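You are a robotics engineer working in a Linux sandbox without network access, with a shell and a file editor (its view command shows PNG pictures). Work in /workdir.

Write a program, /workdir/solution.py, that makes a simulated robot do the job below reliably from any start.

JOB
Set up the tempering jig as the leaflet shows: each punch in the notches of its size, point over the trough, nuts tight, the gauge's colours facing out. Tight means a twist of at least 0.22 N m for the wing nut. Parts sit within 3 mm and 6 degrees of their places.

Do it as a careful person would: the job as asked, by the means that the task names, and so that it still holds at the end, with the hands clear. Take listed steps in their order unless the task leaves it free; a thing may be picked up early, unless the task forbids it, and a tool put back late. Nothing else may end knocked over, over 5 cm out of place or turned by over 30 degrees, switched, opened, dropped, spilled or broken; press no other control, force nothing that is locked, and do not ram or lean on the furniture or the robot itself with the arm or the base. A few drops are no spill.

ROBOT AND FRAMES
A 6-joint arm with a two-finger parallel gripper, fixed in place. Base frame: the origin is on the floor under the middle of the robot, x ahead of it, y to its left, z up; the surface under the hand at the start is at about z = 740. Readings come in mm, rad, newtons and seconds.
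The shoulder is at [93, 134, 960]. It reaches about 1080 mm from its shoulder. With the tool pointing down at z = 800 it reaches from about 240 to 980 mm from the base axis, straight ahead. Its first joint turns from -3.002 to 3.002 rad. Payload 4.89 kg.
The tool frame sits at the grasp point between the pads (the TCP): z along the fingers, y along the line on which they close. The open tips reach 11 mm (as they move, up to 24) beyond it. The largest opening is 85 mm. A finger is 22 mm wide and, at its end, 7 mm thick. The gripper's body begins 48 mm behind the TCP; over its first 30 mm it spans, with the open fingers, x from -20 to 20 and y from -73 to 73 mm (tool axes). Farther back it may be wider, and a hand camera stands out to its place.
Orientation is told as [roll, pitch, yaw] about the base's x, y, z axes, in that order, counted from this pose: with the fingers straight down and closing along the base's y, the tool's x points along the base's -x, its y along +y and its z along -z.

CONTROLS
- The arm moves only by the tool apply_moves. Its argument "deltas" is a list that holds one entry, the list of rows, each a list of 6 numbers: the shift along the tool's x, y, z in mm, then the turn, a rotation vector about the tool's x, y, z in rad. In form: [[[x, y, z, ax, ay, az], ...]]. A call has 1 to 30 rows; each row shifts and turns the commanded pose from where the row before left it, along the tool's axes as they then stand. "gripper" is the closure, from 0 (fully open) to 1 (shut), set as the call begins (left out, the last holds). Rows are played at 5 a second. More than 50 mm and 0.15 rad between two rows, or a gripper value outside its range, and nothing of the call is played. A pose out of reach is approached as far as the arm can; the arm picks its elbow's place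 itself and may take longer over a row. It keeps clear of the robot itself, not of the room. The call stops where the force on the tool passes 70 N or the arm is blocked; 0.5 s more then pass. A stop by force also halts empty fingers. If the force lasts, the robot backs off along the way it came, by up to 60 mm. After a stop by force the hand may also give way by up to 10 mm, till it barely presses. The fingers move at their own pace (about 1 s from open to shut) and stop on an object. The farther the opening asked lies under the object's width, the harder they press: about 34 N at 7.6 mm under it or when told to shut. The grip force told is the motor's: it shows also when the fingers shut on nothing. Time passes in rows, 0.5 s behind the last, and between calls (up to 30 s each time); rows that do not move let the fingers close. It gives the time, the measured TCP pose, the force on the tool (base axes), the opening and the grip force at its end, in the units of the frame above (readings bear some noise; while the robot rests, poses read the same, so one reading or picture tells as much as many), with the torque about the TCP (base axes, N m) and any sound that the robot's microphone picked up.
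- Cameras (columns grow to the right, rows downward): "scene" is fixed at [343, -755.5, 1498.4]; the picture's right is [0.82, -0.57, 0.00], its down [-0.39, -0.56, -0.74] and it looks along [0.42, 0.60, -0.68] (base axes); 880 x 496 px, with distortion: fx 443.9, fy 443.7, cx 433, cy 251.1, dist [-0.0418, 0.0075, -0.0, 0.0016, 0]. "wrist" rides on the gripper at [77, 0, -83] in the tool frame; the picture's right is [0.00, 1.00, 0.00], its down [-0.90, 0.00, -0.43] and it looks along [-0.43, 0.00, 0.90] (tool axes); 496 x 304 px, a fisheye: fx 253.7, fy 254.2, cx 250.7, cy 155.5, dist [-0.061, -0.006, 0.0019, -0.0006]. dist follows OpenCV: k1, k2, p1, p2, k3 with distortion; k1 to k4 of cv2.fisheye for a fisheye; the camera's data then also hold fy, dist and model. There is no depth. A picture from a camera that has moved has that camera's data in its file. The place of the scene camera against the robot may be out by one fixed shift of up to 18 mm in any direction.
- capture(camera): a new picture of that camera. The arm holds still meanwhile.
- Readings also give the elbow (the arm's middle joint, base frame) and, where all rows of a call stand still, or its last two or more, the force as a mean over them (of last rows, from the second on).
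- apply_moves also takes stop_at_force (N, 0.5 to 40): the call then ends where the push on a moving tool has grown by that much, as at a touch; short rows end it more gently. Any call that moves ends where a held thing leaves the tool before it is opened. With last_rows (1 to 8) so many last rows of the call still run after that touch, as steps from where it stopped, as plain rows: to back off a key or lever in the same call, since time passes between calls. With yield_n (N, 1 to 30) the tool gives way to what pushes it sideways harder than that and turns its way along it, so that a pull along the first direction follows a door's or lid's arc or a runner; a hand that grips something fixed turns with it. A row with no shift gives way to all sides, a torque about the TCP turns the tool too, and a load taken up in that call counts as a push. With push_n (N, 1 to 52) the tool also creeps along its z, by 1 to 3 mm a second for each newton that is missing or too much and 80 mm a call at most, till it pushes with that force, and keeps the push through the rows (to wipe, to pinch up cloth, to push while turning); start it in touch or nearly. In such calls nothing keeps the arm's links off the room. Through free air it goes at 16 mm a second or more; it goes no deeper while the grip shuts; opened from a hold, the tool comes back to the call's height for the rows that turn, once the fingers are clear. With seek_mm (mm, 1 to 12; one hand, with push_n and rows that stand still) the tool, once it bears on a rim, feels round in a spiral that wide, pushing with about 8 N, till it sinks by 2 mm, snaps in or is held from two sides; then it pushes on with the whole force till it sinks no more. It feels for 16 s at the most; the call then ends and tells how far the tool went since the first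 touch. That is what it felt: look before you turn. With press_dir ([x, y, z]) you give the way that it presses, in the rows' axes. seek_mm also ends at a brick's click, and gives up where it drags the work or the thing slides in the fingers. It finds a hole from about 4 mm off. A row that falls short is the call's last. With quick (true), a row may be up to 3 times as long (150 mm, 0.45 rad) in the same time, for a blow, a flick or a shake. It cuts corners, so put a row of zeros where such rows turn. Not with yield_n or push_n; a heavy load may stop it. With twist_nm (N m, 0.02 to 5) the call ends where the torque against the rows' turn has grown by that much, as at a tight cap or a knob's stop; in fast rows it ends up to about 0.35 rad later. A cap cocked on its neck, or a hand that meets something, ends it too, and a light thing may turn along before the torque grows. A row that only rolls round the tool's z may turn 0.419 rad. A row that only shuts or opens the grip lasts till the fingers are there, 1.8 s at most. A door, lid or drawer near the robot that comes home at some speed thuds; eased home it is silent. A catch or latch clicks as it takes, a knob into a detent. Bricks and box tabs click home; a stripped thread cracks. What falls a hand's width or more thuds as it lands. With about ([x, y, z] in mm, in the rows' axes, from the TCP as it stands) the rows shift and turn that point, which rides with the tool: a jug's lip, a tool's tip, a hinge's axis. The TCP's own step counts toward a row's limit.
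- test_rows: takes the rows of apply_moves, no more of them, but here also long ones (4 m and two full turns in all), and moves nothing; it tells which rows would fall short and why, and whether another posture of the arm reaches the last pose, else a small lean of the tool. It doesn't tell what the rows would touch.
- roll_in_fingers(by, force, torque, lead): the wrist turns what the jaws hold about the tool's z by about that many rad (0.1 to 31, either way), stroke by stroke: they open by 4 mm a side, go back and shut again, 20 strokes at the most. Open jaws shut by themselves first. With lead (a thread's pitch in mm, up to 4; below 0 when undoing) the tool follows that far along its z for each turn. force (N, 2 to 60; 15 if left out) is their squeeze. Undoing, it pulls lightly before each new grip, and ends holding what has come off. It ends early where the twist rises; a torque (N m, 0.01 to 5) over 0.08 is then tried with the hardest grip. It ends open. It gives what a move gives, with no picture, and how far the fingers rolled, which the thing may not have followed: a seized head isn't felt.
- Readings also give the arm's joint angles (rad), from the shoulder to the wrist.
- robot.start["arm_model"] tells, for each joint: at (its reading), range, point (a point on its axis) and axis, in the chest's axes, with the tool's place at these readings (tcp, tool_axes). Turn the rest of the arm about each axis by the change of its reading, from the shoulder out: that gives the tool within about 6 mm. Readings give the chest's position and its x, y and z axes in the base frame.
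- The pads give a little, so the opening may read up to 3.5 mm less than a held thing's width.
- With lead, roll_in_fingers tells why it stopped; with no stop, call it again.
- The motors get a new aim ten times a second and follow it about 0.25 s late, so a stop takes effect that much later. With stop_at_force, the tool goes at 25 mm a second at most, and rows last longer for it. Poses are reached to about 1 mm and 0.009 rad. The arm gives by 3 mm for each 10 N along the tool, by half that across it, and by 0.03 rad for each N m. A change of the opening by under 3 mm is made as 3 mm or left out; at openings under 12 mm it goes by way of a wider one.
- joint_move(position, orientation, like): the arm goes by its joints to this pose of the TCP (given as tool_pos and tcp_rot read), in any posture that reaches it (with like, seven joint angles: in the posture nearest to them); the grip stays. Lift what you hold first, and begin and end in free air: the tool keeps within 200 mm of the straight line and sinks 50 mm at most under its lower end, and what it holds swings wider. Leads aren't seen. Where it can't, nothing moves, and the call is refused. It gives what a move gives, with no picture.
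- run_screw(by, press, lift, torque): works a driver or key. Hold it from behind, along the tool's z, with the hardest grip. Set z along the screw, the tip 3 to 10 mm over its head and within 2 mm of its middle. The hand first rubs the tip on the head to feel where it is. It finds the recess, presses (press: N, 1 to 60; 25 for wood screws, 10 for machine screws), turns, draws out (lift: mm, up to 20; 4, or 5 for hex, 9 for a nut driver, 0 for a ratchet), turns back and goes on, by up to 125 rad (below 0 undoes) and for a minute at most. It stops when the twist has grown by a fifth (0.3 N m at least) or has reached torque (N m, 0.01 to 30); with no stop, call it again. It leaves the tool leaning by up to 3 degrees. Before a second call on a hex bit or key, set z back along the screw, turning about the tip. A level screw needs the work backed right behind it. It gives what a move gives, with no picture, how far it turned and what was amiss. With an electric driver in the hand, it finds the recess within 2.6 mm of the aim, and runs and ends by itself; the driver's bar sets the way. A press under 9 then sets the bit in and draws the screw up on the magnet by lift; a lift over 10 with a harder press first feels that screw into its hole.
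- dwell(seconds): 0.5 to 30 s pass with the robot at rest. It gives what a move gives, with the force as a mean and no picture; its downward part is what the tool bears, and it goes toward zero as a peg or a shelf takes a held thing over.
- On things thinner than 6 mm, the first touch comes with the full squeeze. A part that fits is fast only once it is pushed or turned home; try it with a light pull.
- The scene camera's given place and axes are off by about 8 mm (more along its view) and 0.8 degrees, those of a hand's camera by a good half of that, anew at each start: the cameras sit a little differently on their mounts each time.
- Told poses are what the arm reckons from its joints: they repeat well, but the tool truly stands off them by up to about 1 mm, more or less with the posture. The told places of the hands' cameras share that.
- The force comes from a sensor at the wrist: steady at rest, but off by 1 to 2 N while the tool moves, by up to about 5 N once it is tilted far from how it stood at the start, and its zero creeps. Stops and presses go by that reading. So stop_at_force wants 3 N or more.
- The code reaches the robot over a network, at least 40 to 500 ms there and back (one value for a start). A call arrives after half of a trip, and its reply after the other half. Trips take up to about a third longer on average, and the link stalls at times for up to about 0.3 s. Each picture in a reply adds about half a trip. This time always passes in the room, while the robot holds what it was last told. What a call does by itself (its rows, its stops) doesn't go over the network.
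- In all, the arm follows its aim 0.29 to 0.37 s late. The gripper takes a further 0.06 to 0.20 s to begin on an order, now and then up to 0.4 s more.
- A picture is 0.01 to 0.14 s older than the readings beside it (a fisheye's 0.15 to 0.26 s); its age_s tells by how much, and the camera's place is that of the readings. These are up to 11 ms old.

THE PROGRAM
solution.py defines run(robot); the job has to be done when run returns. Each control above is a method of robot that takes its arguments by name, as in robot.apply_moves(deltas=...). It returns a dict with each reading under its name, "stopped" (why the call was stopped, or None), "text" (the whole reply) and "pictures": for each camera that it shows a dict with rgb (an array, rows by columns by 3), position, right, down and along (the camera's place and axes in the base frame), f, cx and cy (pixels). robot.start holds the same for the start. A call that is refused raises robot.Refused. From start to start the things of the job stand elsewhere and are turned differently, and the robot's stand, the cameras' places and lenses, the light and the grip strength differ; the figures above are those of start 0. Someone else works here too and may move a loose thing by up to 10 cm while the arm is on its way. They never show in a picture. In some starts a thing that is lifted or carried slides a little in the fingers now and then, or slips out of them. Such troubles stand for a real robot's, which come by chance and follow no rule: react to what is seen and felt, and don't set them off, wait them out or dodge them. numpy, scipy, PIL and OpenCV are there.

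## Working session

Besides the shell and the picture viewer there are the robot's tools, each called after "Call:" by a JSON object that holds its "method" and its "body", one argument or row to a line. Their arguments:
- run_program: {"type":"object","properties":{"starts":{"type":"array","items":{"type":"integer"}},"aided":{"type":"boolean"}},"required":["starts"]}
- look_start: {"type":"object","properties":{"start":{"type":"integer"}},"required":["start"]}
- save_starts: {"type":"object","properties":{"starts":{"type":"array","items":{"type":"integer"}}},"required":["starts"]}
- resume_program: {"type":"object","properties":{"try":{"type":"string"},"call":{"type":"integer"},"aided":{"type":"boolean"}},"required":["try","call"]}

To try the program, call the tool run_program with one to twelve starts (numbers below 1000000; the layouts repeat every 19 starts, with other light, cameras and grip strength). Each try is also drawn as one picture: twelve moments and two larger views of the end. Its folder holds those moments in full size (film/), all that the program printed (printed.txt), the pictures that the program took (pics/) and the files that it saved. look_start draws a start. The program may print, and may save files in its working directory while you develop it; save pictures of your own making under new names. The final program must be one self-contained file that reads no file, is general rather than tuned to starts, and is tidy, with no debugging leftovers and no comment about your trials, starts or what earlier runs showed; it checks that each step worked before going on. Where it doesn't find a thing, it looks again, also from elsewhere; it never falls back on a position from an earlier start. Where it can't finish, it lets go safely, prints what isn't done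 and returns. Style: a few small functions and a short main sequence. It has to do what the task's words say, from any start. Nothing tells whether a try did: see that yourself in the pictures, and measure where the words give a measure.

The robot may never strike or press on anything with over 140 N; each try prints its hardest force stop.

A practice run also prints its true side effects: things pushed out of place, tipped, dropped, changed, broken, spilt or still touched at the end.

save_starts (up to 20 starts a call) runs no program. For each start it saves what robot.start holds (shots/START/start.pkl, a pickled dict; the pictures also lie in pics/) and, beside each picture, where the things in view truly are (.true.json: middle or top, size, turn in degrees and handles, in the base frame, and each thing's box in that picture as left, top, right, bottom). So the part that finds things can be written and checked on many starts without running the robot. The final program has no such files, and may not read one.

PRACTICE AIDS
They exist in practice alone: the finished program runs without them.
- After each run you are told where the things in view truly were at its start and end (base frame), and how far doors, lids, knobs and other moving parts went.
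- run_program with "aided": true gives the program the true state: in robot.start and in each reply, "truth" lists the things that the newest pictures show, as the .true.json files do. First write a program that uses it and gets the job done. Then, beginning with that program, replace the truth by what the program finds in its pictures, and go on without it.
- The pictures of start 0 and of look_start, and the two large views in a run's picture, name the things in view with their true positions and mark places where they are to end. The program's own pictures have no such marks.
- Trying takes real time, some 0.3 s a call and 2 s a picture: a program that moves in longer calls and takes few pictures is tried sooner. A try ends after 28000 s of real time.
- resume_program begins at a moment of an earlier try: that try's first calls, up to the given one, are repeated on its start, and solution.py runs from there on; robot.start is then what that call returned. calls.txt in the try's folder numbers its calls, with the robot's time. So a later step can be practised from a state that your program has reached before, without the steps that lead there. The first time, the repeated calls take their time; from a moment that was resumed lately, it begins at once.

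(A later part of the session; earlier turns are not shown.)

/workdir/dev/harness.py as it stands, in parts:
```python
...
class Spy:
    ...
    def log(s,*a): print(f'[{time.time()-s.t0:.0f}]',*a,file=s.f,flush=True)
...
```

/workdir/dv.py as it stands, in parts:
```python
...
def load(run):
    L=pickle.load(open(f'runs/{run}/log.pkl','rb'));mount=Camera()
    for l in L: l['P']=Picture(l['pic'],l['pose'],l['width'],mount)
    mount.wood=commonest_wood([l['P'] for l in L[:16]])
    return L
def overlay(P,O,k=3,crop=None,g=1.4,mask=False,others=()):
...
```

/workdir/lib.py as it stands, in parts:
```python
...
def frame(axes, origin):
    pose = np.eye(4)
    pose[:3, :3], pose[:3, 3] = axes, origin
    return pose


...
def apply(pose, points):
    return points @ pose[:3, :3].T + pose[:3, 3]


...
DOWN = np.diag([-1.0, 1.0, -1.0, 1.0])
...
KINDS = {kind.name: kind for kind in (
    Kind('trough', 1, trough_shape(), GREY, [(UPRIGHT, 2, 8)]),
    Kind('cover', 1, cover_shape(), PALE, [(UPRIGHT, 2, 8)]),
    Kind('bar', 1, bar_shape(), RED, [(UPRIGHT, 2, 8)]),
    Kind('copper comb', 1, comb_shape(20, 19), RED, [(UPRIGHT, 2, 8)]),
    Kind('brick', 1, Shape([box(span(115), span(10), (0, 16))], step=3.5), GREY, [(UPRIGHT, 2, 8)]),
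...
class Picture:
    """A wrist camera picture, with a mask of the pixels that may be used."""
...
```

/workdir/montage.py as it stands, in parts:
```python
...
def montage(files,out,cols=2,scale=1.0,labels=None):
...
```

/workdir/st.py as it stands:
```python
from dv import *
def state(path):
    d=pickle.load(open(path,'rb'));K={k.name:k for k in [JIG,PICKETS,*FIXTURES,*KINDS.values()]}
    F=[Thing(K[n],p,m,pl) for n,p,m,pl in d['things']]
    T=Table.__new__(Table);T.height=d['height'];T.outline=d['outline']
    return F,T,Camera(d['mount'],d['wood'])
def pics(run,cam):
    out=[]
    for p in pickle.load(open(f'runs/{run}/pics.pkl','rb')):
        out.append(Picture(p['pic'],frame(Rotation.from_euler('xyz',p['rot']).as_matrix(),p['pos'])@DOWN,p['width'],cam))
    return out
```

```bash
cd /workdir; cat tmp/t4.log | cut -c1-200; cat > lg.sh <<'E'
#!/bin/bash
# compact log: one line per transfer
grep -v '#' runs/$1/log.txt | grep -v STATE | sed -E 's/^\[([0-9]+)\] +/\1 /; s/ +/ /g; s/\[ /[/g; s/ \]/]/g; s/\. / /g; s/\.\]/]/g' | awk '{t=$1; $1=""; if ($2=="==") printf "\n%s%s",t,$0; else if ($2=="confirm") printf " |c %s",$NF; else if ($2=="lowered") printf " |low %s %s %s",$3,$4,$5; else if ($2=="picked") printf " |w%s",$4; else printf " |%s",$0}'; echo
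E
chmod +x lg.sh; ./lg.sh 018_start12 | cut -c1-420
```

```text
1 24 9 87 [(0.5, 'rack'), (0.5, 'small punch'), (0.5, 'trough')] [] [('large punch', 705.0, -372.0, 4)]
0 24 8 87 [(0.51, 'steel comb'), (0.52, 'rack'), (0.55, 'medium punch')] [] []
3 24 7 76 [(0.48, 'collar'), (0.51, 'rack'), (0.58, 'sleeve')] [] []
2 24 9 80 [(0.44, 'rack'), (0.52, 'leaflet'), (0.57, 'medium punch')] [] []
4 24 38 163 [(0.54, 'thermometer'), (0.55, 'rack'), (0.58, 'large punch')] [] []
5 24 48 164 [(0.5, 'large punch'), (0.51, 'rack'), (0.51, 'small punch')] [] []
6 24 13 74 [(0.44, 'sleeve'), (0.49, 'copper comb'), (0.5, 'large punch')] [] []
7 24 12 69 [(0.4, 'small punch'), (0.42, 'thermometer'), (0.52, 'small punch')] [] [('small punch', 657.0, -410.0, 8)]
9 24 12 90 [(0.34, 'medium punch'), (0.5, 'rack'), (0.51, 'leaflet')] [] [('small punch', 297.0, -249.0, 166), ('medium punch', 513.0, -504.0, 248), ('large punch', 850.0, -544.0, 4)]
8 24 12 96 [(0.38, 'small punch'), (0.41, 'sleeve'), (0.42, 'leaflet')] [] [('small punch', 692.0, -410.0, 7)]
10 24 12 67 [(0.37, 'large punch'), (0.37, 'leaflet'), (0.48, 'copper comb')] [] [('medium punch', 458.0, -213.0, 306), ('large punch', 379.0, -511.0, 193)]
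11 24 10 65 [(0.46, 'sleeve'), (0.49, 'block'), (0.49, 'rack')] [] []
12 24 20 104 [(0.43, 'thermometer'), (0.5, 'large punch'), (0.53, 'large punch')] [] []
13 24 23 108 [(0.55, 'rack'), (0.59, 'large punch'), (0.61, 'leaflet')] [] []
15 24 11 66 [(0.55, 'rack'), (0.6, 'thermometer'), (0.61, 'large punch')] [] [('large punch', 689.0, -410.0, 4)]
14 24 11 70 [(0.5, 'sleeve'), (0.57, 'rack'), (0.6, 'thermometer')] [] []
16 24 18 92 [(0.51, 'rack'), (0.61, 'thermometer'), (0.62, 'large punch')] [] []
17 24 18 92 [(0.25, 'thermometer'), (0.5, 'gauge'), (0.55, 'rack')] [] []
18 24 10 69 [(0.51, 'thermometer'), (0.55, 'rack'), (0.6, 'leaflet')] [] []
 | find ['leaflet', 'rack', 'block'] -> leaflet[984, -28, 873]:0.67 block[800, -444, 764]:0.64 rack[710, -637, 760]:0.53 pickets[710, -637, 866]:1.00 4 | find 14 -> thermometer[1070, -208, 761]:0.45/92/-0 large punch[910, -462, 752]:0.52 large punch[741, -326, 752]:0.55 20 | find ['large punch', 'thermometer'] -> large punch[911, -462, 752]:0.52 1 | find ['large punch', 'thermometer'] -> large punch[741, -328, 752]:0
282 == trough [841 -44 749] (True, 3, 17, 0, 0, [654.0, -55.0, 751.0]) |c 0.73 |c 0.64 |w2.9 | load [0 0 0] 1.0 |low [-0.2 -0.3 -0.2 | sits True [0.4 0.4 0.2 -10.1 6.1 -1.6] 0.67
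315 == brick [668 145 749] (True, 20, 34, 0, 0, [753.0, -55.0, 751.0]) |c 0.79 |c 0.86 |w20.2 | load [0.2 -1.3 47] 1.08 |low [-0.9 -0.3 0.8 | sits True [1.6 -0.4 2 -9.9 -0.2 -0.7] 0.7
343 == steel comb [645 214 758] (True, 11, 25, 0, 0, [709.0, -55.0, 751.0]) |c 0.54 |c 0.56 |w10.8 | load [2.2 -2.2 24.2] 1.0 |low [0.2 0.4 0.7 | sits True [-1 0.5 1.3 3.6 7 -3.5] 0.59
370 == copper comb [623 422 750] (True, 20, 34, 0, 0, [753.0, -55.0, 767.0]) |c 0.64 |c 0.59 |w20.2 | load [1.2 -2.1 24.3] 1.05 | load [1.2 -1.9 32.4] 1.12 |low [0.1 0.4 0 | sits False [-1.4 -0.3 1.7 -34.4 11.8 -2.4] 0.57 | !! advance Trouble('the copper comb does not sit in its place') 0.38 | recover the copper comb does not sit in its place [741 -54.5 880.5] 85.3
412 == copper comb [753 -56 778] (True, 20, 28, 1, 0, [753.0, -55.0, 767.0]) |c 0.43 |c 0.5 |w20.2 | load [0 0 0] 1.0 | load [1.2 -1.7 21] 1.05 | load [0.6 -0.9 34] 1.03 |low [0.7 -0.4 2.1 | sits False [0.6 0.1 2 20.1 -12.3 -0.3] 0.57 | !! advance Trouble('the copper comb does not sit in its place') 0.4 | recover the copper comb does not sit in its place [740.7 -54.5 880.9] 85.3
467 == copper comb [753 -55 778] (True, 20, 28, 1, 0, [753.0, -55.0, 767.0]) |c 0.56 |c 0.62 |w20.2 | load [0 0 0] 1.0 |low [0.4 0.4 2.3 | sits True [0.1 0.4 -0.4 19.7 -0.4 -4.1] 0.62
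506 == small punch [512 46 749] (True, 16, 30, 0, 11, [722.0, -150.0, 786.0]) |c 0.73 |c 0.71 |w15.8 | load [0 0 0] 1.0 |low [-0.6 -0.3 0.7 | sits True [-0.8 0.6 0.8 -10.2 0.2 7.5] 0.66
532 == small punch [611 -300 749] (True, 16, 30, 0, 11, [722.0, 40.0, 786.0]) |c 0.77 |c 0.69 |w15.8 | load [0 -0.4 -9.3] 1.02 |low [0.1 0.2 0.4 | sits True [-1.4 -0.3 0.2 27.3 -3.1 7.8] 0.61
561 == medium punch [541 -346 750] (True, 19, 33, 0, 0, [720.0, -112.0, 784.0]) |c 0.63 |c 0.58 |w18.7 | load [0 0 0] 1.0 |low [-0.2 0.2 -0 | sits True [-1.3 -0.1 0.6 37.4 -8.9 -3.9] 0.57
608 == medium punch [939 -326 750] (True, 19, 33, 20, 19, [720.0, 2.0, 784.0]) |c 0.59 |c 0.48 |w18.7 | load [0 0 0] 1.0 |low [0.1 0 0.1 | sits True [-0.3 -0.3 0.8 52.4 -11.4 -2] 0.63
659 == large punch [741 -328 752] (True, 22, 36, 0, 0, [717.0, -74.0, 783.0]) |c 0.66 |c 0.55 |w22.0 | load [0 -0.4 -11.5] 1.04 |low [0.1 -0 0.2 | sits False [2.4 -0.2 0.5 40.7 2.6 3.3] 0.57 | !! advance Trouble('the large punch does not sit in its place') 0.44 | recover the large punch does not sit in its place [717.7 -72.7 865] 85.3
692 == large punch [715 -73 783] (True, 22, 30, 30, 29, [717.0, -74.0, 783.0]) |c 0.58 |c 0.51 |w22.0 | load [0 0 0] 1.0 |low [0.1 -0.4 0.8 | sits False [-2.4 -0.9 -0 46.4 -6.8 -5.5] 0.58 | !! advance Trouble('the large punch does not sit in its place') 0.35 | recover the large punch does not sit in its place [717.3 -72 865] 85.3
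721 == large punch [720 -73 783] (True, 22, 30, 2, 0, [717.0, -74.0, 783.0]) |c 0.58 |c 0.5 |w22.0 | load [0 0 0] 1.0 |low [-0.4 -0.5 0.3 | sits True [1.8 -0.8 0.7 49.3 1.2 -0.6] 0.57
748 == large punch [911 -462 752] (True, 22, 36, 30, 30, [717.0, -36.0, 783.0]) |c 0.55 |c 0.53 |w22.0 | load [0 0 0] 1.0 |low [0.7 -0.9 -0.4 | sits True [1.6 -1.1 0.3 48.4 -0.8 0.6] 0.57
809 == sleeve [393 -375 762] (True, 18, 32, 0, 0, [726.0, -190.0, 750.0]) |c 0.87 |c 0.77 |w16.6 | !! lower Trouble('a move was cut short') 0.77 | recover a move was cut short [645.9 -235.1 895.2] 0.0 | find ['thermometer', 'sleeve'] -> sleeve[602, -261, 762]:0.63 1
833 == sleeve [602 -261 762] (True, 18, 32, 0, 0, [726.0, -190.0, 750.0]) |c 0.87 |c 0.74 |w17.3 | load [0.4 -1.3 -37.5] 1.03 |low [0.1 0.1 0.5 | sits True [0.1 1 0 11.7 -19.1 3.6] 0.71
867 == sleeve [559 -459 762] (True, 18, 32, 0, 0, [726.0, 80.0, 751.0]) |c 0.7 |c 0.64 |w16.9 | load [0 0 0] 1.0 |low [0 -0.2 -0.3 | sits True [-0.7 0.1 0.8 4.2 6.3 1.3] 0.65
901 == bar [740 286 751] (True, 10.6, 25, 0, 0, [726.0, -55.0, 795.0]) |c 0.68 |c 0.58 |w11.9 | load [0 0 0] 1.0 |low [-0.2 -0.5 -0.1 | sits True [-1.4 -1 0.3 2.9 -1.9 -0] 0.64
930 == collar [552 -208 745] (True, 23, 37, 0, 0, [726.0, -190.0, 801.0]) |c 0.76 |c 0.78 |w22.0 | load [0 0 0] 1.0 |low [0.5 0.2 0.8 | sits True [-0.4 -0.1 0.4 14.7 -21.7 4.3] 0.71
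964 == collar [543 -585 745] (True, 23, 37, 0, 0, [726.0, 80.0, 802.0]) |c 0.79 |c 0.69 |w21.2 | load [0 0 0] 1.0 |low [0 -0.7 0.4 | sits True [-1.1 0.3 1 5.9 -27.8 0.1] 0.65 | find ['thermometer', 'nut'] -> nut[622, -462, 749]:0.65/89/-2 1
1004 == nut [622 -462 749] (False, np.float64(39.5), 54, 2, 0, [580.0, -420.0, 749.0]) |c 0.62 |c 0.57 |w40.0 | load [0 0 0] 1.0 |low [-0.3 0.1 -0.2 | find ['thermometer', 'nut'] -> nut[578, -430, 749]:0.76/89/19 1
1032 == nut [578 -430 749] (False, np.float64(38.4), 52, 10, 60, [580.0, -420.0, 744.0]) |c 0.62 |c 0.61 | !! pick Lost('the nut was lost') 0.61 | recover the nut was lost [579.8 -446.7 819.7] 52.9 | find ['thermometer', 'nut'] -> nut[568, -383, 749]:0.36/90/-4 1 | find ['thermometer', 'nut'] -> 0
1060 == nut [836 -350 749] (False, np.float64(39.5), 54, 20, 50, [720.0, -320.0, 744.0]) |c 0.59 |c 0.71 |w40.0 | load [0 0 0] 1.0 |low [0 -0.2 -1.9 | find ['thermometer', 'nut'] -> nut[721, -320, 752]:0.61/0/-0 1
1090 == nut [721 -320 752] (True, 16.5, 30, 0, 0, [726.0, -190.0, 810.0]) |c 0.72 |c 0.73 |w16.9 | load [0 0 0] 1.0 |low [0.2 -0.9 8.6 | find ['cover', 'gauge', 'thermometer', 'nut'] -> cover[761, 353, 757]:0.72 gauge[471, -108, 755]:0.58 nut[573, -385, 752]:0.35/8/-6 thermometer[783, -512, 762]:0.34/86/-0 4 | find ['thermometer'] -> 0 | find ['thermometer', 'nut'] -> nut[569, -384, 749]:0.37/90/-6 1 | find ['thermom
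1221 == nut [569 -384 749] (False, np.float64(39.1), 53, 20, 50, [560.0, -380.0, 744.0]) |c 0.48 |c 0.43 |w39.6 | load [1.8 -3.4 -31.2] 1.1 |low [0.2 -0 1.1 | find ['thermometer', 'nut'] -> nut[575, -383, 749]:0.61/89/16 1
1252 == nut [575 -383 749] (False, np.float64(38.8), 53, 2, 61, [580.0, -380.0, 745.0]) |c 0.74 |c 0.75 | !! pick Lost('the nut was lost') 0.75 | recover the nut was lost [582 -386.5 818.9] 52.9 | find ['thermometer', 'nut'] -> 0 | find ['cover', 'gauge', 'thermometer', 'nut'] -> cover[761, 353, 757]:0.71 gauge[471, -108, 755]:0.61 nut[564, -345, 749]:0.40/91/2 thermometer[786, -512, 761]:0.31/87/-0 4 | find ['thermo
1402 == nut [564 -344 749] (False, np.float64(39.1), 53, 10, 60, [560.0, -340.0, 744.0]) |c 0.47 |c 0.43 |w40.0 | load [0 0 0] 1.0 |low [-0.2 0.5 1.6 | find ['thermometer', 'nut'] -> nut[571, -332, 749]:0.60/90/16 1
1440 == nut [571 -332 749] (False, np.float64(38.8), 53, 2, 62, [580.0, -340.0, 745.0]) |c 0.62 |c 0.62 |w39.6 | load [0 0 0] 1.0 |low [-0.1 0.1 0.3 | find ['thermometer', 'nut'] -> nut[580, -342, 752]:0.64/0/0 1
1472 == nut [580 -342 752] (True, 16.5, 30, 0, 0, [726.0, 80.0, 811.0]) |c 0.63 |c 0.65 |w16.9 | !! lower Trouble('a move was cut short') 0.65 | recover a move was cut short [658.2 -113.8 864.2] 0.0 | find ['thermometer', 'nut'] -> nut[621, -216, 752]:0.54/3/-0 1 | find ['thermometer', 'nut'] -> nut[621, -216, 752]:0.59/2/-0 1
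1508 == nut [621 -216 752] (False, np.float64(39.5), 54, 10, 7, [620.0, -320.0, 744.0]) |c 0.7 |c 0.75 |w40.0 | load [0 0 0] 1.0 |low [0.1 -0.2 -0.6 | find ['thermometer', 'nut'] -> nut[620, -320, 752]:0.66/1/1 1
1538 == nut [620 -320 752] (True, 16.5, 30, 0, 1, [726.0, 80.0, 811.0]) |c 0.66 |c 0.75 |w16.9 | load [0 0 0] 1.0 |low [0.2 0.7 7.3
1563 == cover [761 353 757] (True, 19.4, 33, 0, 0, [768.0, -55.0, 795.0]) |c 0.75 |c 0.6 |w20.2 | load [-0.3 0.4 31.8] 1.02 |low [-0.6 0.2 -0.1 | sits False [-0.8 -0.1 2 -1.4 9.5 -7.5] 0.66 | !! advance Trouble('the cover does not sit in its place') 0.46 | recover the cover does not sit in its place [748.7 -54.3 930.4] 85.3
1613 == cover [768 -55 813] (True, 19.4, 33, 0, 0, [768.0, -55.0, 795.0]) |c 0.72 |c 0.74 |w20.2 | load [0 0 0] 1.0 |low [0.5 0.2 2 | sits True [0.6 1.3 1.3 3.2 4 -2.2] 0.73 | colourfulness 0.049 | colourfulness 0.582 | colours flip True
1653 == gauge [471 -108 755] (True, 12, 26, 0, 0, [609.0, -55.0, 751.0]) |c 0.66 |c 0.72 |w11.9 | load [3 -2.4 3] 1.03 |low [1.2 0.3 0.1 | sits True [-0.3 0 1.8 0.2 7.4 -0.5] 0.66 | !! advance Trouble('dev: too many surveys') 0.53 | recover dev: too many surveys [608.4 -55.1 845.5] 85.3 | !! advance Trouble('dev: too many surveys') 0.53 | recover dev: too many surveys [608.4 -55.1 845.5] 85.3 | !! advance Trouble('de
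```

```bash
cd /workdir; ./lg.sh 018_start5 | tail -n +2 | cut -c1-330; ./lg.sh 018_start1 | tail -n +6 | cut -c1-330
```

```text
250 == trough [840 -146 749] (True, 54, 68, 0, 0, [654.0, -155.0, 751.0]) |c 0.76 |c 0.67 |w53.9 | load [0 0 0] 1.0 |low [-1.4 -0.4 0.4 | sits True [0.6 0.1 -1 -11.2 -7 -0.1] 0.71
288 == brick [747 81 749] (True, 20, 34, 0, 0, [753.0, -155.0, 751.0]) |c 0.8 |c 0.85 |w20.1 | load [0.5 -0.7 25.9] 1.06 |low [-0.6 -0.3 0.5 | sits True [0.4 0.5 0.4 9.9 -1.2 -0.8] 0.79
316 == steel comb [691 154 759] (True, 11, 25, 0, 0, [709.0, -155.0, 751.0]) |c 0.65 |c 0.58 |w10.8 | load [0 0 0] 1.0 |low [-0.4 -0.3 0.3 | sits True [0.1 1.2 -0.3 14.9 -0.9 -2.7] 0.69
343 == copper comb [523 13 751] (True, 20, 34, 0, 0, [753.0, -155.0, 767.0]) |c 0.76 |c 0.71 |w20.1 | load [0 0 0] 1.0 |low [0.2 0.3 0.2 | sits True [-0 -0.3 -0.3 16 2.5 -0.8] 0.69
367 == small punch [471 -196 749] (True, 16, 30, 0, 11, [722.0, -250.0, 786.0]) |c 0.54 |c 0.52 |w16.1 | load [0 0 0] 1.0 |low [-0.2 0.1 0.7 | sits True [-0.1 0.6 0.6 -18.7 -1.4 2.6] 0.69
390 == small punch [790 -415 749] (True, 16, 30, 0, 11, [722.0, -60.0, 786.0]) |c 0.54 |c 0.63 |w16.1 | load [0 0 0] 1.0 |low [0.1 0.3 0.3 | sits True [-0.1 0 -0.2 65.4 -0.4 -6.1] 0.63
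413 == medium punch [589 -457 751] (True, 19, 33, 0, 0, [719.0, -212.0, 784.0]) |c 0.58 |c 0.61 |w18.9 | load [-3.2 4.9 -65.7] 1.02 |low [-0.4 0.2 -0.1 | sits True [-1.9 0.6 0.1 62.9 -1.7 -1.3] 0.65
437 == medium punch [841 -370 751] (True, 19, 33, 0, 0, [720.0, -98.0, 785.0]) |c 0.48 |c 0.48 |w18.9 | load [0 0 0] 1.0 |low [-0.7 -0 -0 | sits False [-2.1 0.4 0.1 58.8 -1.8 -5] 0.72 | !! advance Trouble('the medium punch does not sit in its place') 0.45 | recover the medium punch does not sit in its place [719.2 -98 865.4] 85.
462 == medium punch [722 -99 785] (True, 19, 27, 3, 0, [720.0, -98.0, 785.0]) |c 0.63 |c 0.53 |w19.2 | load [0 0 0] 1.0 |low [-0 -0.2 0.2 | sits True [0.1 0.4 -0.2 65.9 -10.1 -5] 0.67
487 == large punch [710 -425 752] (True, 22, 36, 0, 0, [717.0, -174.0, 783.0]) |c 0.57 |c 0.51 |w22.0 | load [0 0 0] 1.0 |low [0 0.6 0.1 | sits True [-0.1 1.2 -0.3 65.1 -15.4 -1.2] 0.61
517 == large punch [519 -634 752] (True, 22, 36, 0, 0, [717.0, -136.0, 783.0]) |c 0.59 |c 0.58 |w22.0 | load [0 0 0] 1.0 |low [0 -0.1 -0.3 | sits True [-0.2 0.6 -0.4 65 -12.2 4.3] 0.61
545 == sleeve [646 -335 763] (True, 18, 32, 0, 0, [726.0, -290.0, 751.0]) |c 0.83 |c 0.74 |w18.0 | load [0 0 0] 1.0 |low [-0.4 -0 0.5 | sits True [-0.5 1.1 0.2 14.4 0.6 -7.3] 0.67
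587 == sleeve [665 -510 763] (True, 18, 32, 0, 0, [726.0, -20.0, 751.0]) |c 0.69 |c 0.74 |w16.7 | load [0 0 0] 1.0 |low [0.6 -0.3 -0.2 | sits True [-0.6 -0.4 0.1 -0.6 0.1 8] 0.76
632 == bar [690 201 752] (True, 10.6, 25, 0, 0, [726.0, -155.0, 795.0]) |c 0.74 |c 0.62 |w12.1 | load [-0.5 0 1.2] 1.01 |low [0.1 0 0.3 | sits True [-0.4 0.8 -0 -5.9 0.4 -4.9] 0.73
664 == collar [540 -518 746] (True, 23, 37, 0, 0, [726.0, -290.0, 802.0]) |c 0.87 |c 0.78 |w22.0 | load [-0.3 0.6 75] 1.05 |low [-0.2 -0.1 1.2 | sits True [-0.7 0.5 1.2 10.1 26.5 2.3] 0.68
694 == collar [655 -426 746] (True, 23, 37, 0, 0, [726.0, -20.0, 802.0]) |c 0.83 |c 0.78 |w22.9 | load [0.1 -0.2 68.8] 1.06 |low [0.1 -0.1 0.3 | sits True [-0.5 -0 0.2 -7.3 22.6 2.9] 0.6 | find ['nut'] -> nut[413, -353, 750]:0.65/90/-1 1
742 == nut [413 -353 750] (False, np.float64(39.5), 54, 30, 40, [420.0, -360.0, 744.0]) |c 0.67 |c 0.65 |w40.0 | load [1.5 -2.6 43.8] 1.01 |low [0.2 -0.7 -0.3 | find ['nut'] -> nut[420, -359, 752]:0.62/0/0 1
768 == nut [420 -359 752] (True, 16.5, 30, 0, 0, [726.0, -290.0, 811.0]) |c 0.6 |c 0.68 |w16.7 | load [0 0 0] 1.0 |low [0.4 0.4 8.4 | find ['nut'] -> nut[792, -535, 749]:0.68/90/1 1
812 == nut [792 -535 749] (False, np.float64(39.5), 54, 30, 40, [660.0, -480.0, 744.0]) |c 0.52 |c 0.63 |w40.0 | load [1.8 -3 50] 1.04 |low [-0.3 -0.8 -1.6 | find ['nut'] -> nut[661, -480, 752]:0.63/0/0 1
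841 == nut [661 -480 752] (True, 16.5, 30, 0, 0, [726.0, -20.0, 811.0]) |c 0.62 |c 0.55 |w16.7 | load [0 0 0] 1.0 |low [0.6 0.7 8.1
860 == cover [682 270 757] (True, 19.4, 33, 0, 0, [767.0, -155.0, 795.0]) |c 0.76 |c 0.62 |w20.1 | load [1.5 -2.1 1.3] 1.05 |low [0.1 0.5 0.1 | sits True [-0.7 0.1 0.8 -5 6.2 -9.4] 0.73 | colourfulness 0.512 | colourfulness 0.006 | colours flip False
915 == gauge [555 -198 755] (True, 12, 26, 0, 0, [609.0, -155.0, 751.0]) |c 0.76 |c 0.81 |w12.1 | load [0 0 0] 1.0 |low [-0.2 0.9 0.1 | sits True [0.7 0.7 -0.2 18 2.3 6.8] 0.76 | find ['thermometer'] -> thermometer[837, -636, 769]:0.63/2/1 1 | find ['thermometer'] -> thermometer[838, -637, 770]:0.63/0/0 1 | stock missing []
1012 == thermometer [838 -637 770] (False, 5.5, 20, 45, 45, [660.0, -460.0, 763.0]) |c 0.74 |c 0.81 |w5.9 | !! lower Trouble('there was no free way') 0.81 | recover there was no free way [838.5 -625.3 798.7] 5.9 | !! lower Trouble('there was no free way') 0.81 | recover there was no free way [838.5 -625.3 798.7] 5.9 | !! lower T
404 == small punch [710 -307 749] (True, 16, 30, 30, 30, [721.0, -200.0, 785.0]) |c 0.4 |c 0.4 | !! pick Lost('the small punch was lost') 0.4 | recover the small punch was lost [668.1 -298.3 816.5] 30.4 | find ['small punch', 'medium punch'] -> medium punch[709, -307, 750]:0.57 1
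423 == small punch [838 -312 749] (True, 16, 30, 0, 11, [721.0, -200.0, 785.0]) |c 0.57 |c 0.65 |w15.8 | load [0 -0.4 -9.3] 1.0 |low [-0.6 0 0.4 | sits True [0.1 -0.2 0.3 17.8 4.3 2.3] 0.6 | find 10 -> medium punch[495, -266, 750]:0.31 thermometer[896, -536, 754]:0.56/116/1 large punch[522, -115, 752]:0.57 15 | find ['medium pun
593 == small punch [711 -307 749] (True, 16, 30, 30, 30, [721.0, -10.0, 786.0]) |c 0.39 |c 0.37 | !! pick Lost('the small punch was lost') 0.37 | recover the small punch was lost [669.7 -297.6 816.7] 30.4 | find ['small punch', 'medium punch'] -> medium punch[709, -306, 750]:0.56 1 | find 10 -> small punch[496, -268, 749]:0.51 t
721 == small punch [497 -267 749] (True, 16, 30, 0, 11, [721.0, -10.0, 786.0]) |c 0.6 |c 0.66 |w15.8 | load [0 0 0] 1.0 |low [-0.1 0.4 0.2 | sits True [0.8 -0.2 0 77.8 2.3 3.7] 0.62
750 == medium punch [708 -306 750] (True, 19, 33, 30, 30, [718.0, -162.0, 784.0]) |c 0.57 |c 0.59 |w18.8 | load [0 0 0] 1.0 |low [0.6 -0.1 -0 | sits False [2.2 -0.1 0.4 47.8 -10.4 -0.3] 0.6 | !! advance Trouble('the medium punch does not sit in its place') 0.39 | recover the medium punch does not sit in its place [718.7 -161.1 8
785 == medium punch [716 -162 784] (True, 19, 33, 30, 30, [718.0, -162.0, 784.0]) |c 0.65 |c 0.6 |w19.1 | load [0 0 0] 1.0 |low [-0.7 0.2 0.6 | sits True [-0 -0.1 0.6 47.9 -4.4 6.8] 0.63
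812 == medium punch [920 -436 750] (True, 19, 33, 11, 0, [718.0, -48.0, 784.0]) |c 0.59 |c 0.53 |w20.1 | load [0 0 0] 1.0 |low [-0.2 -0.3 1.1 | sits True [0.2 0.6 -0.4 -106 -5.3 10.7] 0.67
841 == large punch [522 -115 752] (True, 22, 36, 0, 0, [716.0, -124.0, 783.0]) |c 0.58 |c 0.56 |w22.1 | load [0 -0.4 -8.6] 1.01 |low [0.1 -0.1 -0.4 | sits True [1.3 -0.1 0.1 46 -12.2 1.5] 0.55
867 == large punch [702 -372 752] (True, 22, 36, 0, 11, [716.0, -86.0, 783.0]) |c 0.48 |c 0.5 |w22.1 | load [1.4 -3 25.8] 1.0 |low [-0.1 -0.1 0.8 | sits True [1.2 -0.1 0.8 11.3 -18.8 -1.6] 0.57
913 == sleeve [598 -434 762] (True, 18, 32, 0, 0, [724.0, -240.0, 750.0]) |c 0.79 |c 0.69 |w16.5 | load [1.7 -2.8 -31.3] 1.04 |low [0.2 -0.5 0.2 | sits True [0.7 0 0.4 14.3 -7.4 -2.6] 0.65
945 == sleeve [569 -534 762] (True, 18, 32, 0, 0, [724.0, 30.0, 751.0]) |c 0.63 |c 0.79 |w17.5 | load [0.8 0.2 62.5] 1.04 |low [-0.3 -0.4 -0.2 | sits True [-0.8 0.2 0.5 -1.8 2.8 0.9] 0.72
975 == bar [718 234 751] (True, 10.6, 25, 0, 0, [724.0, -105.0, 794.0]) |c 0.74 |c 0.58 |w11.9 | load [2.4 -3.9 1.2] 1.03 |low [-0.9 -0.2 -0.4 | sits True [-1.3 0.1 -0 -9.7 -3.5 -2.9] 0.64
1001 == collar [425 -298 745] (True, 23, 37, 0, 0, [724.0, -240.0, 801.0]) |c 0.86 |c 0.76 |w21.1 | load [0 0 0] 1.0 |low [-0.1 0.5 0.6 | sits True [0.5 0.2 1 -7.8 21.5 -2.5] 0.67
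1028 == collar [835 -411 745] (True, 23, 37, 0, 0, [724.0, 30.0, 801.0]) |c 0.69 |c 0.7 |w21.1 | load [-0.2 0 106.2] 1.19 |low [0.4 0.1 0.6 | sits True [1.4 0 0.5 -15.3 2.6 2.3] 0.6 | find ['nut'] -> nut[560, -379, 749]:0.69/89/0 1
1064 == nut [560 -379 749] (False, np.float64(39.5), 54, 30, 39, [560.0, -380.0, 743.0]) |c 0.77 |c 0.84 |w39.9 | load [0 0 0] 1.0 |low [-0.1 -0.1 -1 | find ['nut'] -> nut[559, -380, 752]:0.55/0/-0 1
1091 == nut [559 -380 752] (True, 16.5, 30, 0, 0, [724.0, -240.0, 810.0]) |c 0.56 |c 0.49 |w16.8 | load [0 0 0] 1.0 |low [0.7 0.4 8.4 | !! advance Trouble('dev: too many surveys') 0.49 | recover dev: too many surveys [724.1 -240 901.2] 22.8 | !! advance Trouble('dev: too many surveys') 0.49 | recover dev: too many surveys [724.1
```

```bash
cd /workdir; ./lg.sh 018_start3 | tail -n +2 | cut -c1-500; for s in 3 12; do grep -B3 'left the tool' runs/018_start$s/log.txt | grep '#' | cut -c1-215; done; grep -i -o '[^;.]*thud[^;.]*' runs/018_start*/log.txt | head -5 | cut -c1-200
```

```text
233 == trough [842 -63 749] (True, 3, 11, 0, 0, [653.0, -105.0, 751.0]) |c 0.71 |c 0.59 |w2.9 | load [0 0 0] 1.0 |low [-0.4 -0.1 0.5 | sits True [-0.1 -0.5 0 7.1 6.1 1.2] 0.75
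259 == brick [618 99 749] (True, 20, 34, 0, 0, [752.0, -105.0, 751.0]) |c 0.96 |c 0.94 |w20.0 | !! lower Trouble('a move was cut short') 0.94 | recover a move was cut short [624.1 17.9 864.8] 0.0 | find ['brick'] -> brick[637, 70, 749]:0.86 1
280 == brick [637 70 749] (True, 20, 34, 0, 0, [752.0, -105.0, 751.0]) |c 0.97 |c 0.95 |w20.0 | load [0 0 0] 1.0 |low [0 -0.2 -0.1 | sits True [-0.8 -0.8 0.1 -21.6 0.4 -2.7] 0.94
307 == steel comb [682 193 759] (True, 11, 25, 0, 0, [708.0, -105.0, 751.0]) |c 0.87 |c 0.81 |w10.8 | !! lower Trouble('a move was cut short') 0.81 | recover a move was cut short [688 125.8 857.8] 0.0 | find ['steel comb'] -> 0 | find 12 -> steel comb[530, -72, 759]:0.26 collar[814, -357, 746]:0.50 sleeve[776, -430, 763]:0.60 17 | find ['steel comb', 'gauge'] -> gauge[541, -18, 755]:0.67 1 | find ['steel comb', 'collar'] -> collar[814, -357, 746]:0.71 1 | find ['steel comb', 'thermometer'] -> th
[266] #88 capture 38
[268] #89 t180 apply {'rows': 3, 'sum': [0.08, -0.04, -12.04, -0.0, -0.0, -0.0]} -> p[583.9, 102.4, 781.3] r[0.002, -0.002, -0.096] F[0.8, 0.3, -0.5] M[-0.02, 0.15, 0.0] w20.0 g26.8  
[270] #90 t183 apply {'rows': 22, 'sum': [62.32, -279.9, -34.8, -0.0, -0.0, -1.67]} -> p[624.1, 17.9, 864.8] r[0.002, -0.004, 0.511] F[0.3, 0.0, 0.0] M[0.01, 0.05, -0.01] w0.0 g21.5 stopped in row 8: the held thing 
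[314] #126 capture 51
[315] #127 t251 apply {'rows': 3, 'sum': [-0.24, 0.08, -11.68, 0.0, -0.0, -0.0]} -> p[682.1, 192.3, 785.7] r[-0.004, -0.002, 0.035] F[0.0, 0.5, -4.2] M[-0.06, 0.01, -0.01] w10.8 g26.5  
[317] #128 t254 apply {'rows': 21, 'sum': [163.94, -215.68, -26.0, -0.0, -0.0, -1.54]} -> p[688.0, 125.8, 857.8] r[0.0, -0.004, 0.38] F[0.1, 0.0, 0.5] M[0.0, 0.04, 0.0] w0.0 g20.2 stopped in row 6: the held thing le
[817] #442 capture 147
[818] #443 t882 apply {'rows': 3, 'sum': [0.17, -0.0, -11.96, -0.0, -0.0, -0.0]} -> p[393.9, -377.0, 801.5] r[0.002, -0.002, 3.112] F[0.1, 0.7, -1.0] M[-0.11, 0.07, 0.0] w16.6 g33.3  
[822] #444 t886 apply {'rows': 25, 'sum': [248.62, 164.36, -88.87, -0.0, 0.0, -2.39]} -> p[645.9, -235.1, 895.2] r[0.004, 0.004, -1.363] F[0.3, 0.2, -0.4] M[-0.03, 0.07, -0.01] w0.0 g26.5 stopped in row 17: the held
[1037] #593 t1186 apply {'stop_at_force': 6, 'rows': 11, 'sum': [0.05, -0.05, 40.0, 0.0, -0.0, -0.0]} -> p[578.0, -437.4, 765.9] r[0.033, -0.171, 1.601] F[0.0, 0.5, -0.8] M[-0.08, 0.02, 0.0] w52.6 g0.1  {'mean force
[1037] #594 capture 197
[1038] #595 t1188 apply {'gripper': 1.0, 'rows': 1, 'sum': [0.0, 0.0, 0.0, 0.0, 0.0, 0.0]} -> p[578.1, -437.0, 766.4] r[0.031, -0.173, 1.601] F[-0.4, 1.0, 0.8] M[-0.1, 0.09, 0.02] w15.5 g32.5 stopped in row 1: the h
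[1259] #742 t1502 apply {'stop_at_force': 6, 'rows': 11, 'sum': [0.05, -0.08, 40.1, 0.0, 0.0, 0.0]} -> p[582.0, -384.2, 764.3] r[-0.045, 0.002, 2.978] F[-0.1, 0.4, 0.0] M[-0.09, 0.01, 0.0] w53.3 g0.0  {'mean force':
[1259] #743 capture 254
[1260] #744 t1503 apply {'gripper': 1.0, 'rows': 1, 'sum': [0.0, 0.0, 0.0, 0.0, 0.0, 0.0]} -> p[581.5, -385.1, 764.6] r[-0.042, 0.002, 2.977] F[0.4, 0.4, 0.2] M[-0.09, 0.07, 0.03] w13.0 g1.5 stopped in row 1: the he
[1479] #877 capture 308
[1480] #878 t1785 apply {'rows': 3, 'sum': [-0.11, -0.11, -12.04, -0.0, -0.0, -0.0]} -> p[580.3, -341.7, 780.1] r[0.002, -0.002, -0.485] F[0.5, 0.8, -0.7] M[-0.11, 0.1, -0.01] w16.9 g33.4  
[1483] #879 t1788 apply {'rows': 17, 'sum': [253.88, 340.75, -89.37, 0.0, -0.0, 1.08]} -> p[658.2, -113.8, 864.2] r[0.0, -0.003, -1.065] F[0.5, 0.4, -0.3] M[-0.06, 0.08, -0.03] w0.0 g26.5 stopped in row 9: the held 
runs/018_start12/log.txt: the commanded pose is now the measured one {'heard': 'thud', 'stopped in row 17': 'the held thing left the tool
```

```bash
cd /workdir; export OMP_NUM_THREADS=1 OPENBLAS_NUM_THREADS=1
cat >> st.py <<'E'
def first_stock(run): return sorted(glob.glob(f'runs/{run}/stock*.pkl'),key=lambda s:int(s.split('stock')[1][:-4]))[0]
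def raws(run): return pickle.load(open(f'runs/{run}/pics.pkl','rb'))
def mk(p,cam): return Picture(p['pic'],frame(Rotation.from_euler('xyz',p['rot']).as_matrix(),p['pos'])@DOWN,p['width'],cam)
E
cat > t14.py <<'E'
from st import *
ims=[]
for run in ('018_start5','018_start1'):
    F,T,cam=state(first_stock(run));R=raws(run)
    seen=set()
    for i,p in enumerate(R):
        if p.get('role')=='ref' and 'punch' in p['kind'] and p['kind'] not in seen:
            seen.add(p['kind']);v=mk(R[i-1],cam);K=KINDS[p['kind']];pose=mk(p,cam).tool@p['held']
            ims.append(overlay(v,[(K.shape,pose)],3,(apply(pose,np.array([16.,0,0])),300,850)))
montage(ims,'tmp/a.png',6,1)
E
python t14.py; cat pfit.py | head -40
```

```text
from dv import *
def pfit(build,par,sets,sig=1.5,reaches=(3,2,2,2),cal=False,spread=ON_TABLE,fixed=(),maxd=330):
    """sets: list of [pose,pictures,others]; refines shared shape parameters, poses (and mounts if cal)"""
    keys=[k for k in par if k not in fixed];rng=np.random.default_rng(0)
    par={k:v+(rng.uniform(-.01,.01) if k in keys else 0) for k,v in par.items()};p0=dict(par);nk=len(keys);ns=12 if cal else 6
    sp=np.r_[[sig]*nk,np.tile(np.r_[spread,[8,8,8,.015,.015,.015]][:ns],len(sets))];moved=np.zeros(len(sp))
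    for reach in reaches:
        S=build(par);D=[]
        for k in keys:
            for h in (1e-4,-1e-4,1e-6):
                Q=build({**par,k:par[k]+h}).points
                if Q.shape==S.points.shape: D.append((Q-S.points)/h);break
            else: D.append(0*S.points)
        D=np.stack(D,1);B=[]
        for j,(T,pics,oth) in enumerate(sets):
            for P in pics:
                i,_=visible_edges(P,S,T,oth);i=i[np.linalg.norm(apply(T,S.points[i])-P.pose[:3,3],axis=1)<maxd]
                if len(i)<5: continue
                pts,g,off,st=match_edges(P,S,T,i,reach);R=np.zeros((len(i),len(sp)))
                R[:,:nk]=(D[i]*(g@T[:3,:3])[:,None]).sum(2);o=nk+ns*j
                R[:,o:o+6]=motion_rows(pts,g,frame(np.eye(3),T[:3,3]))
                if cal:R[:,o+6:o+12]=-motion_rows(pts,g,P.pose)
                B.append((R,off,st))
        R,off,st=map(np.concatenate,zip(*B));x=robust_step(R,off,st,reach,sp,moved);moved+=x
        for k,d in zip(keys,x):par[k]+=d
        for j,s in enumerate(sets):
            o=nk+ns*j;pv=frame(np.eye(3),s[0][:3,3]);s[0]=pv@nudge(x[o:o+6])@inverse(pv)@s[0]
            if cal:s[1][0].mount+=x[o+6:o+12]
    print('n',len(off),'med',np.median(abs((R@x-off)[st>.5])).round(3),{k:round(float(par[k]),2) for k in keys})
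    return par
```

View /workdir/tmp/a.png

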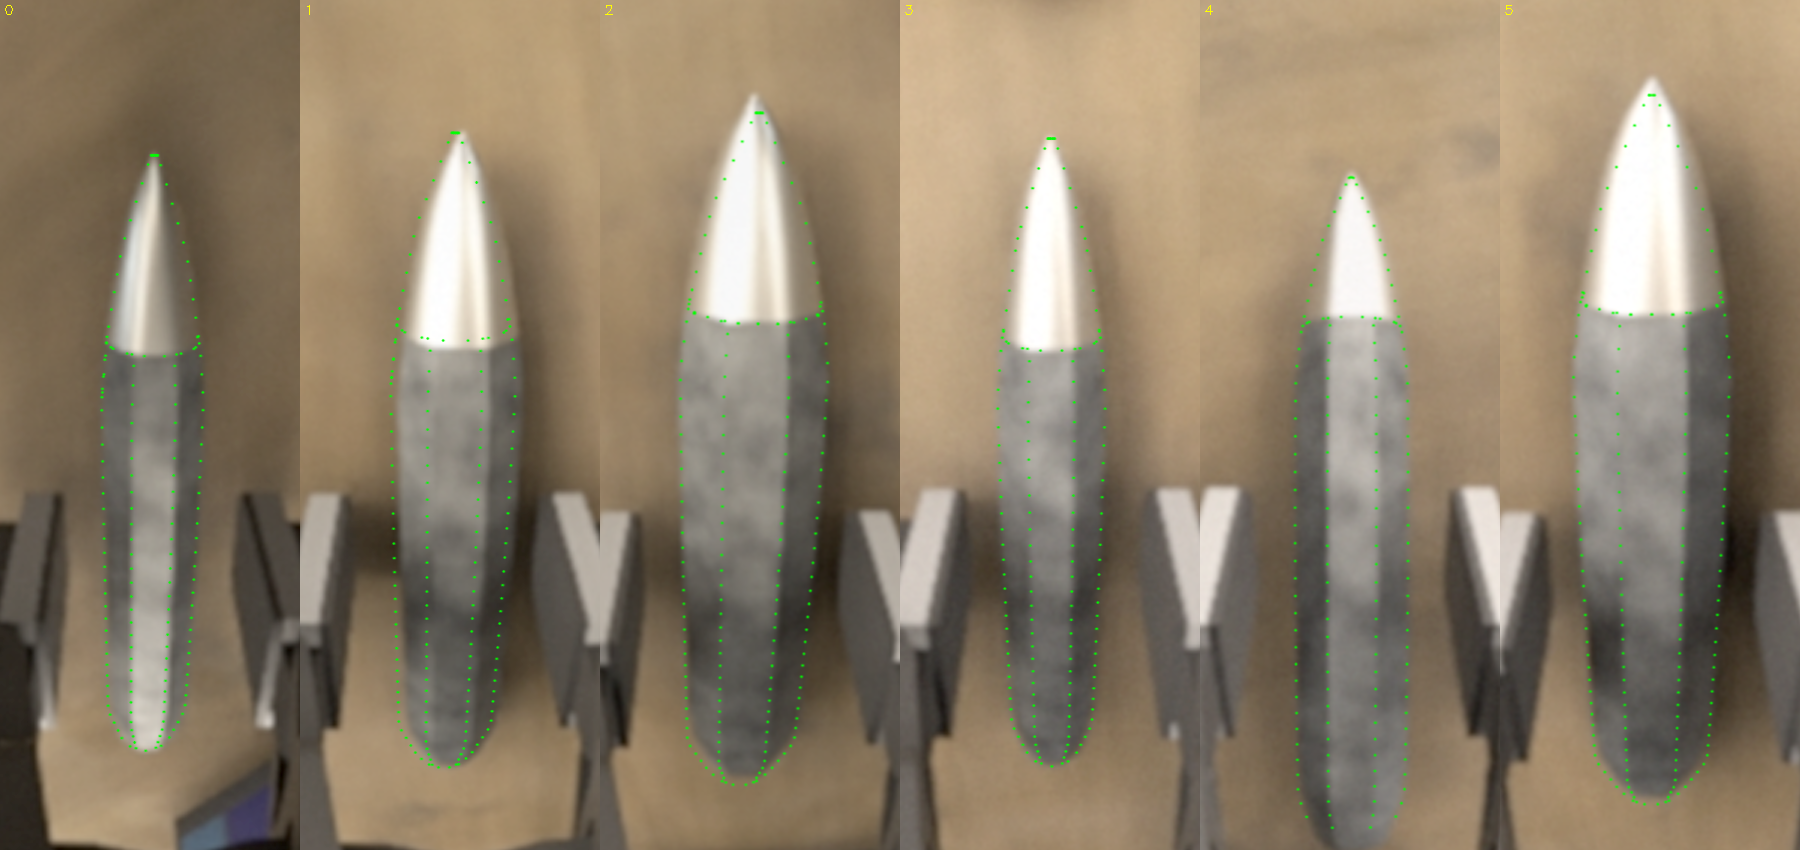

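```bash
cd /workdir; ls; wc -l src/*
```

```text
ba.py
build.py
dev
devlib.py
dv.py
ed.py
fitjig.py
fitparts.py
geo.py
lg.sh
lib.py
montage.py
ortho.py
pc.py
pfit.py
pics
pv.py
runs
shots
show.py
solution.py
src
st.py
start0
t1.py
t10.py
t11.py
t12.py
t13.py
t14.py
t15.py
t2.py
t3.py
t4.py
t5.py
t6.py
t7.py
t8.py
t9.py
tmp
vis0.py
   94 src/a_geometry.py
   95 src/b_arm.py
  116 src/c_shapes.py
  145 src/d_parts.py
  223 src/e_camera.py
  211 src/f_finding.py
  301 src/g_planning.py
  151 src/h_bench.py
  138 src/i_handling.py
   80 src/j_main.py
 1554 total
```

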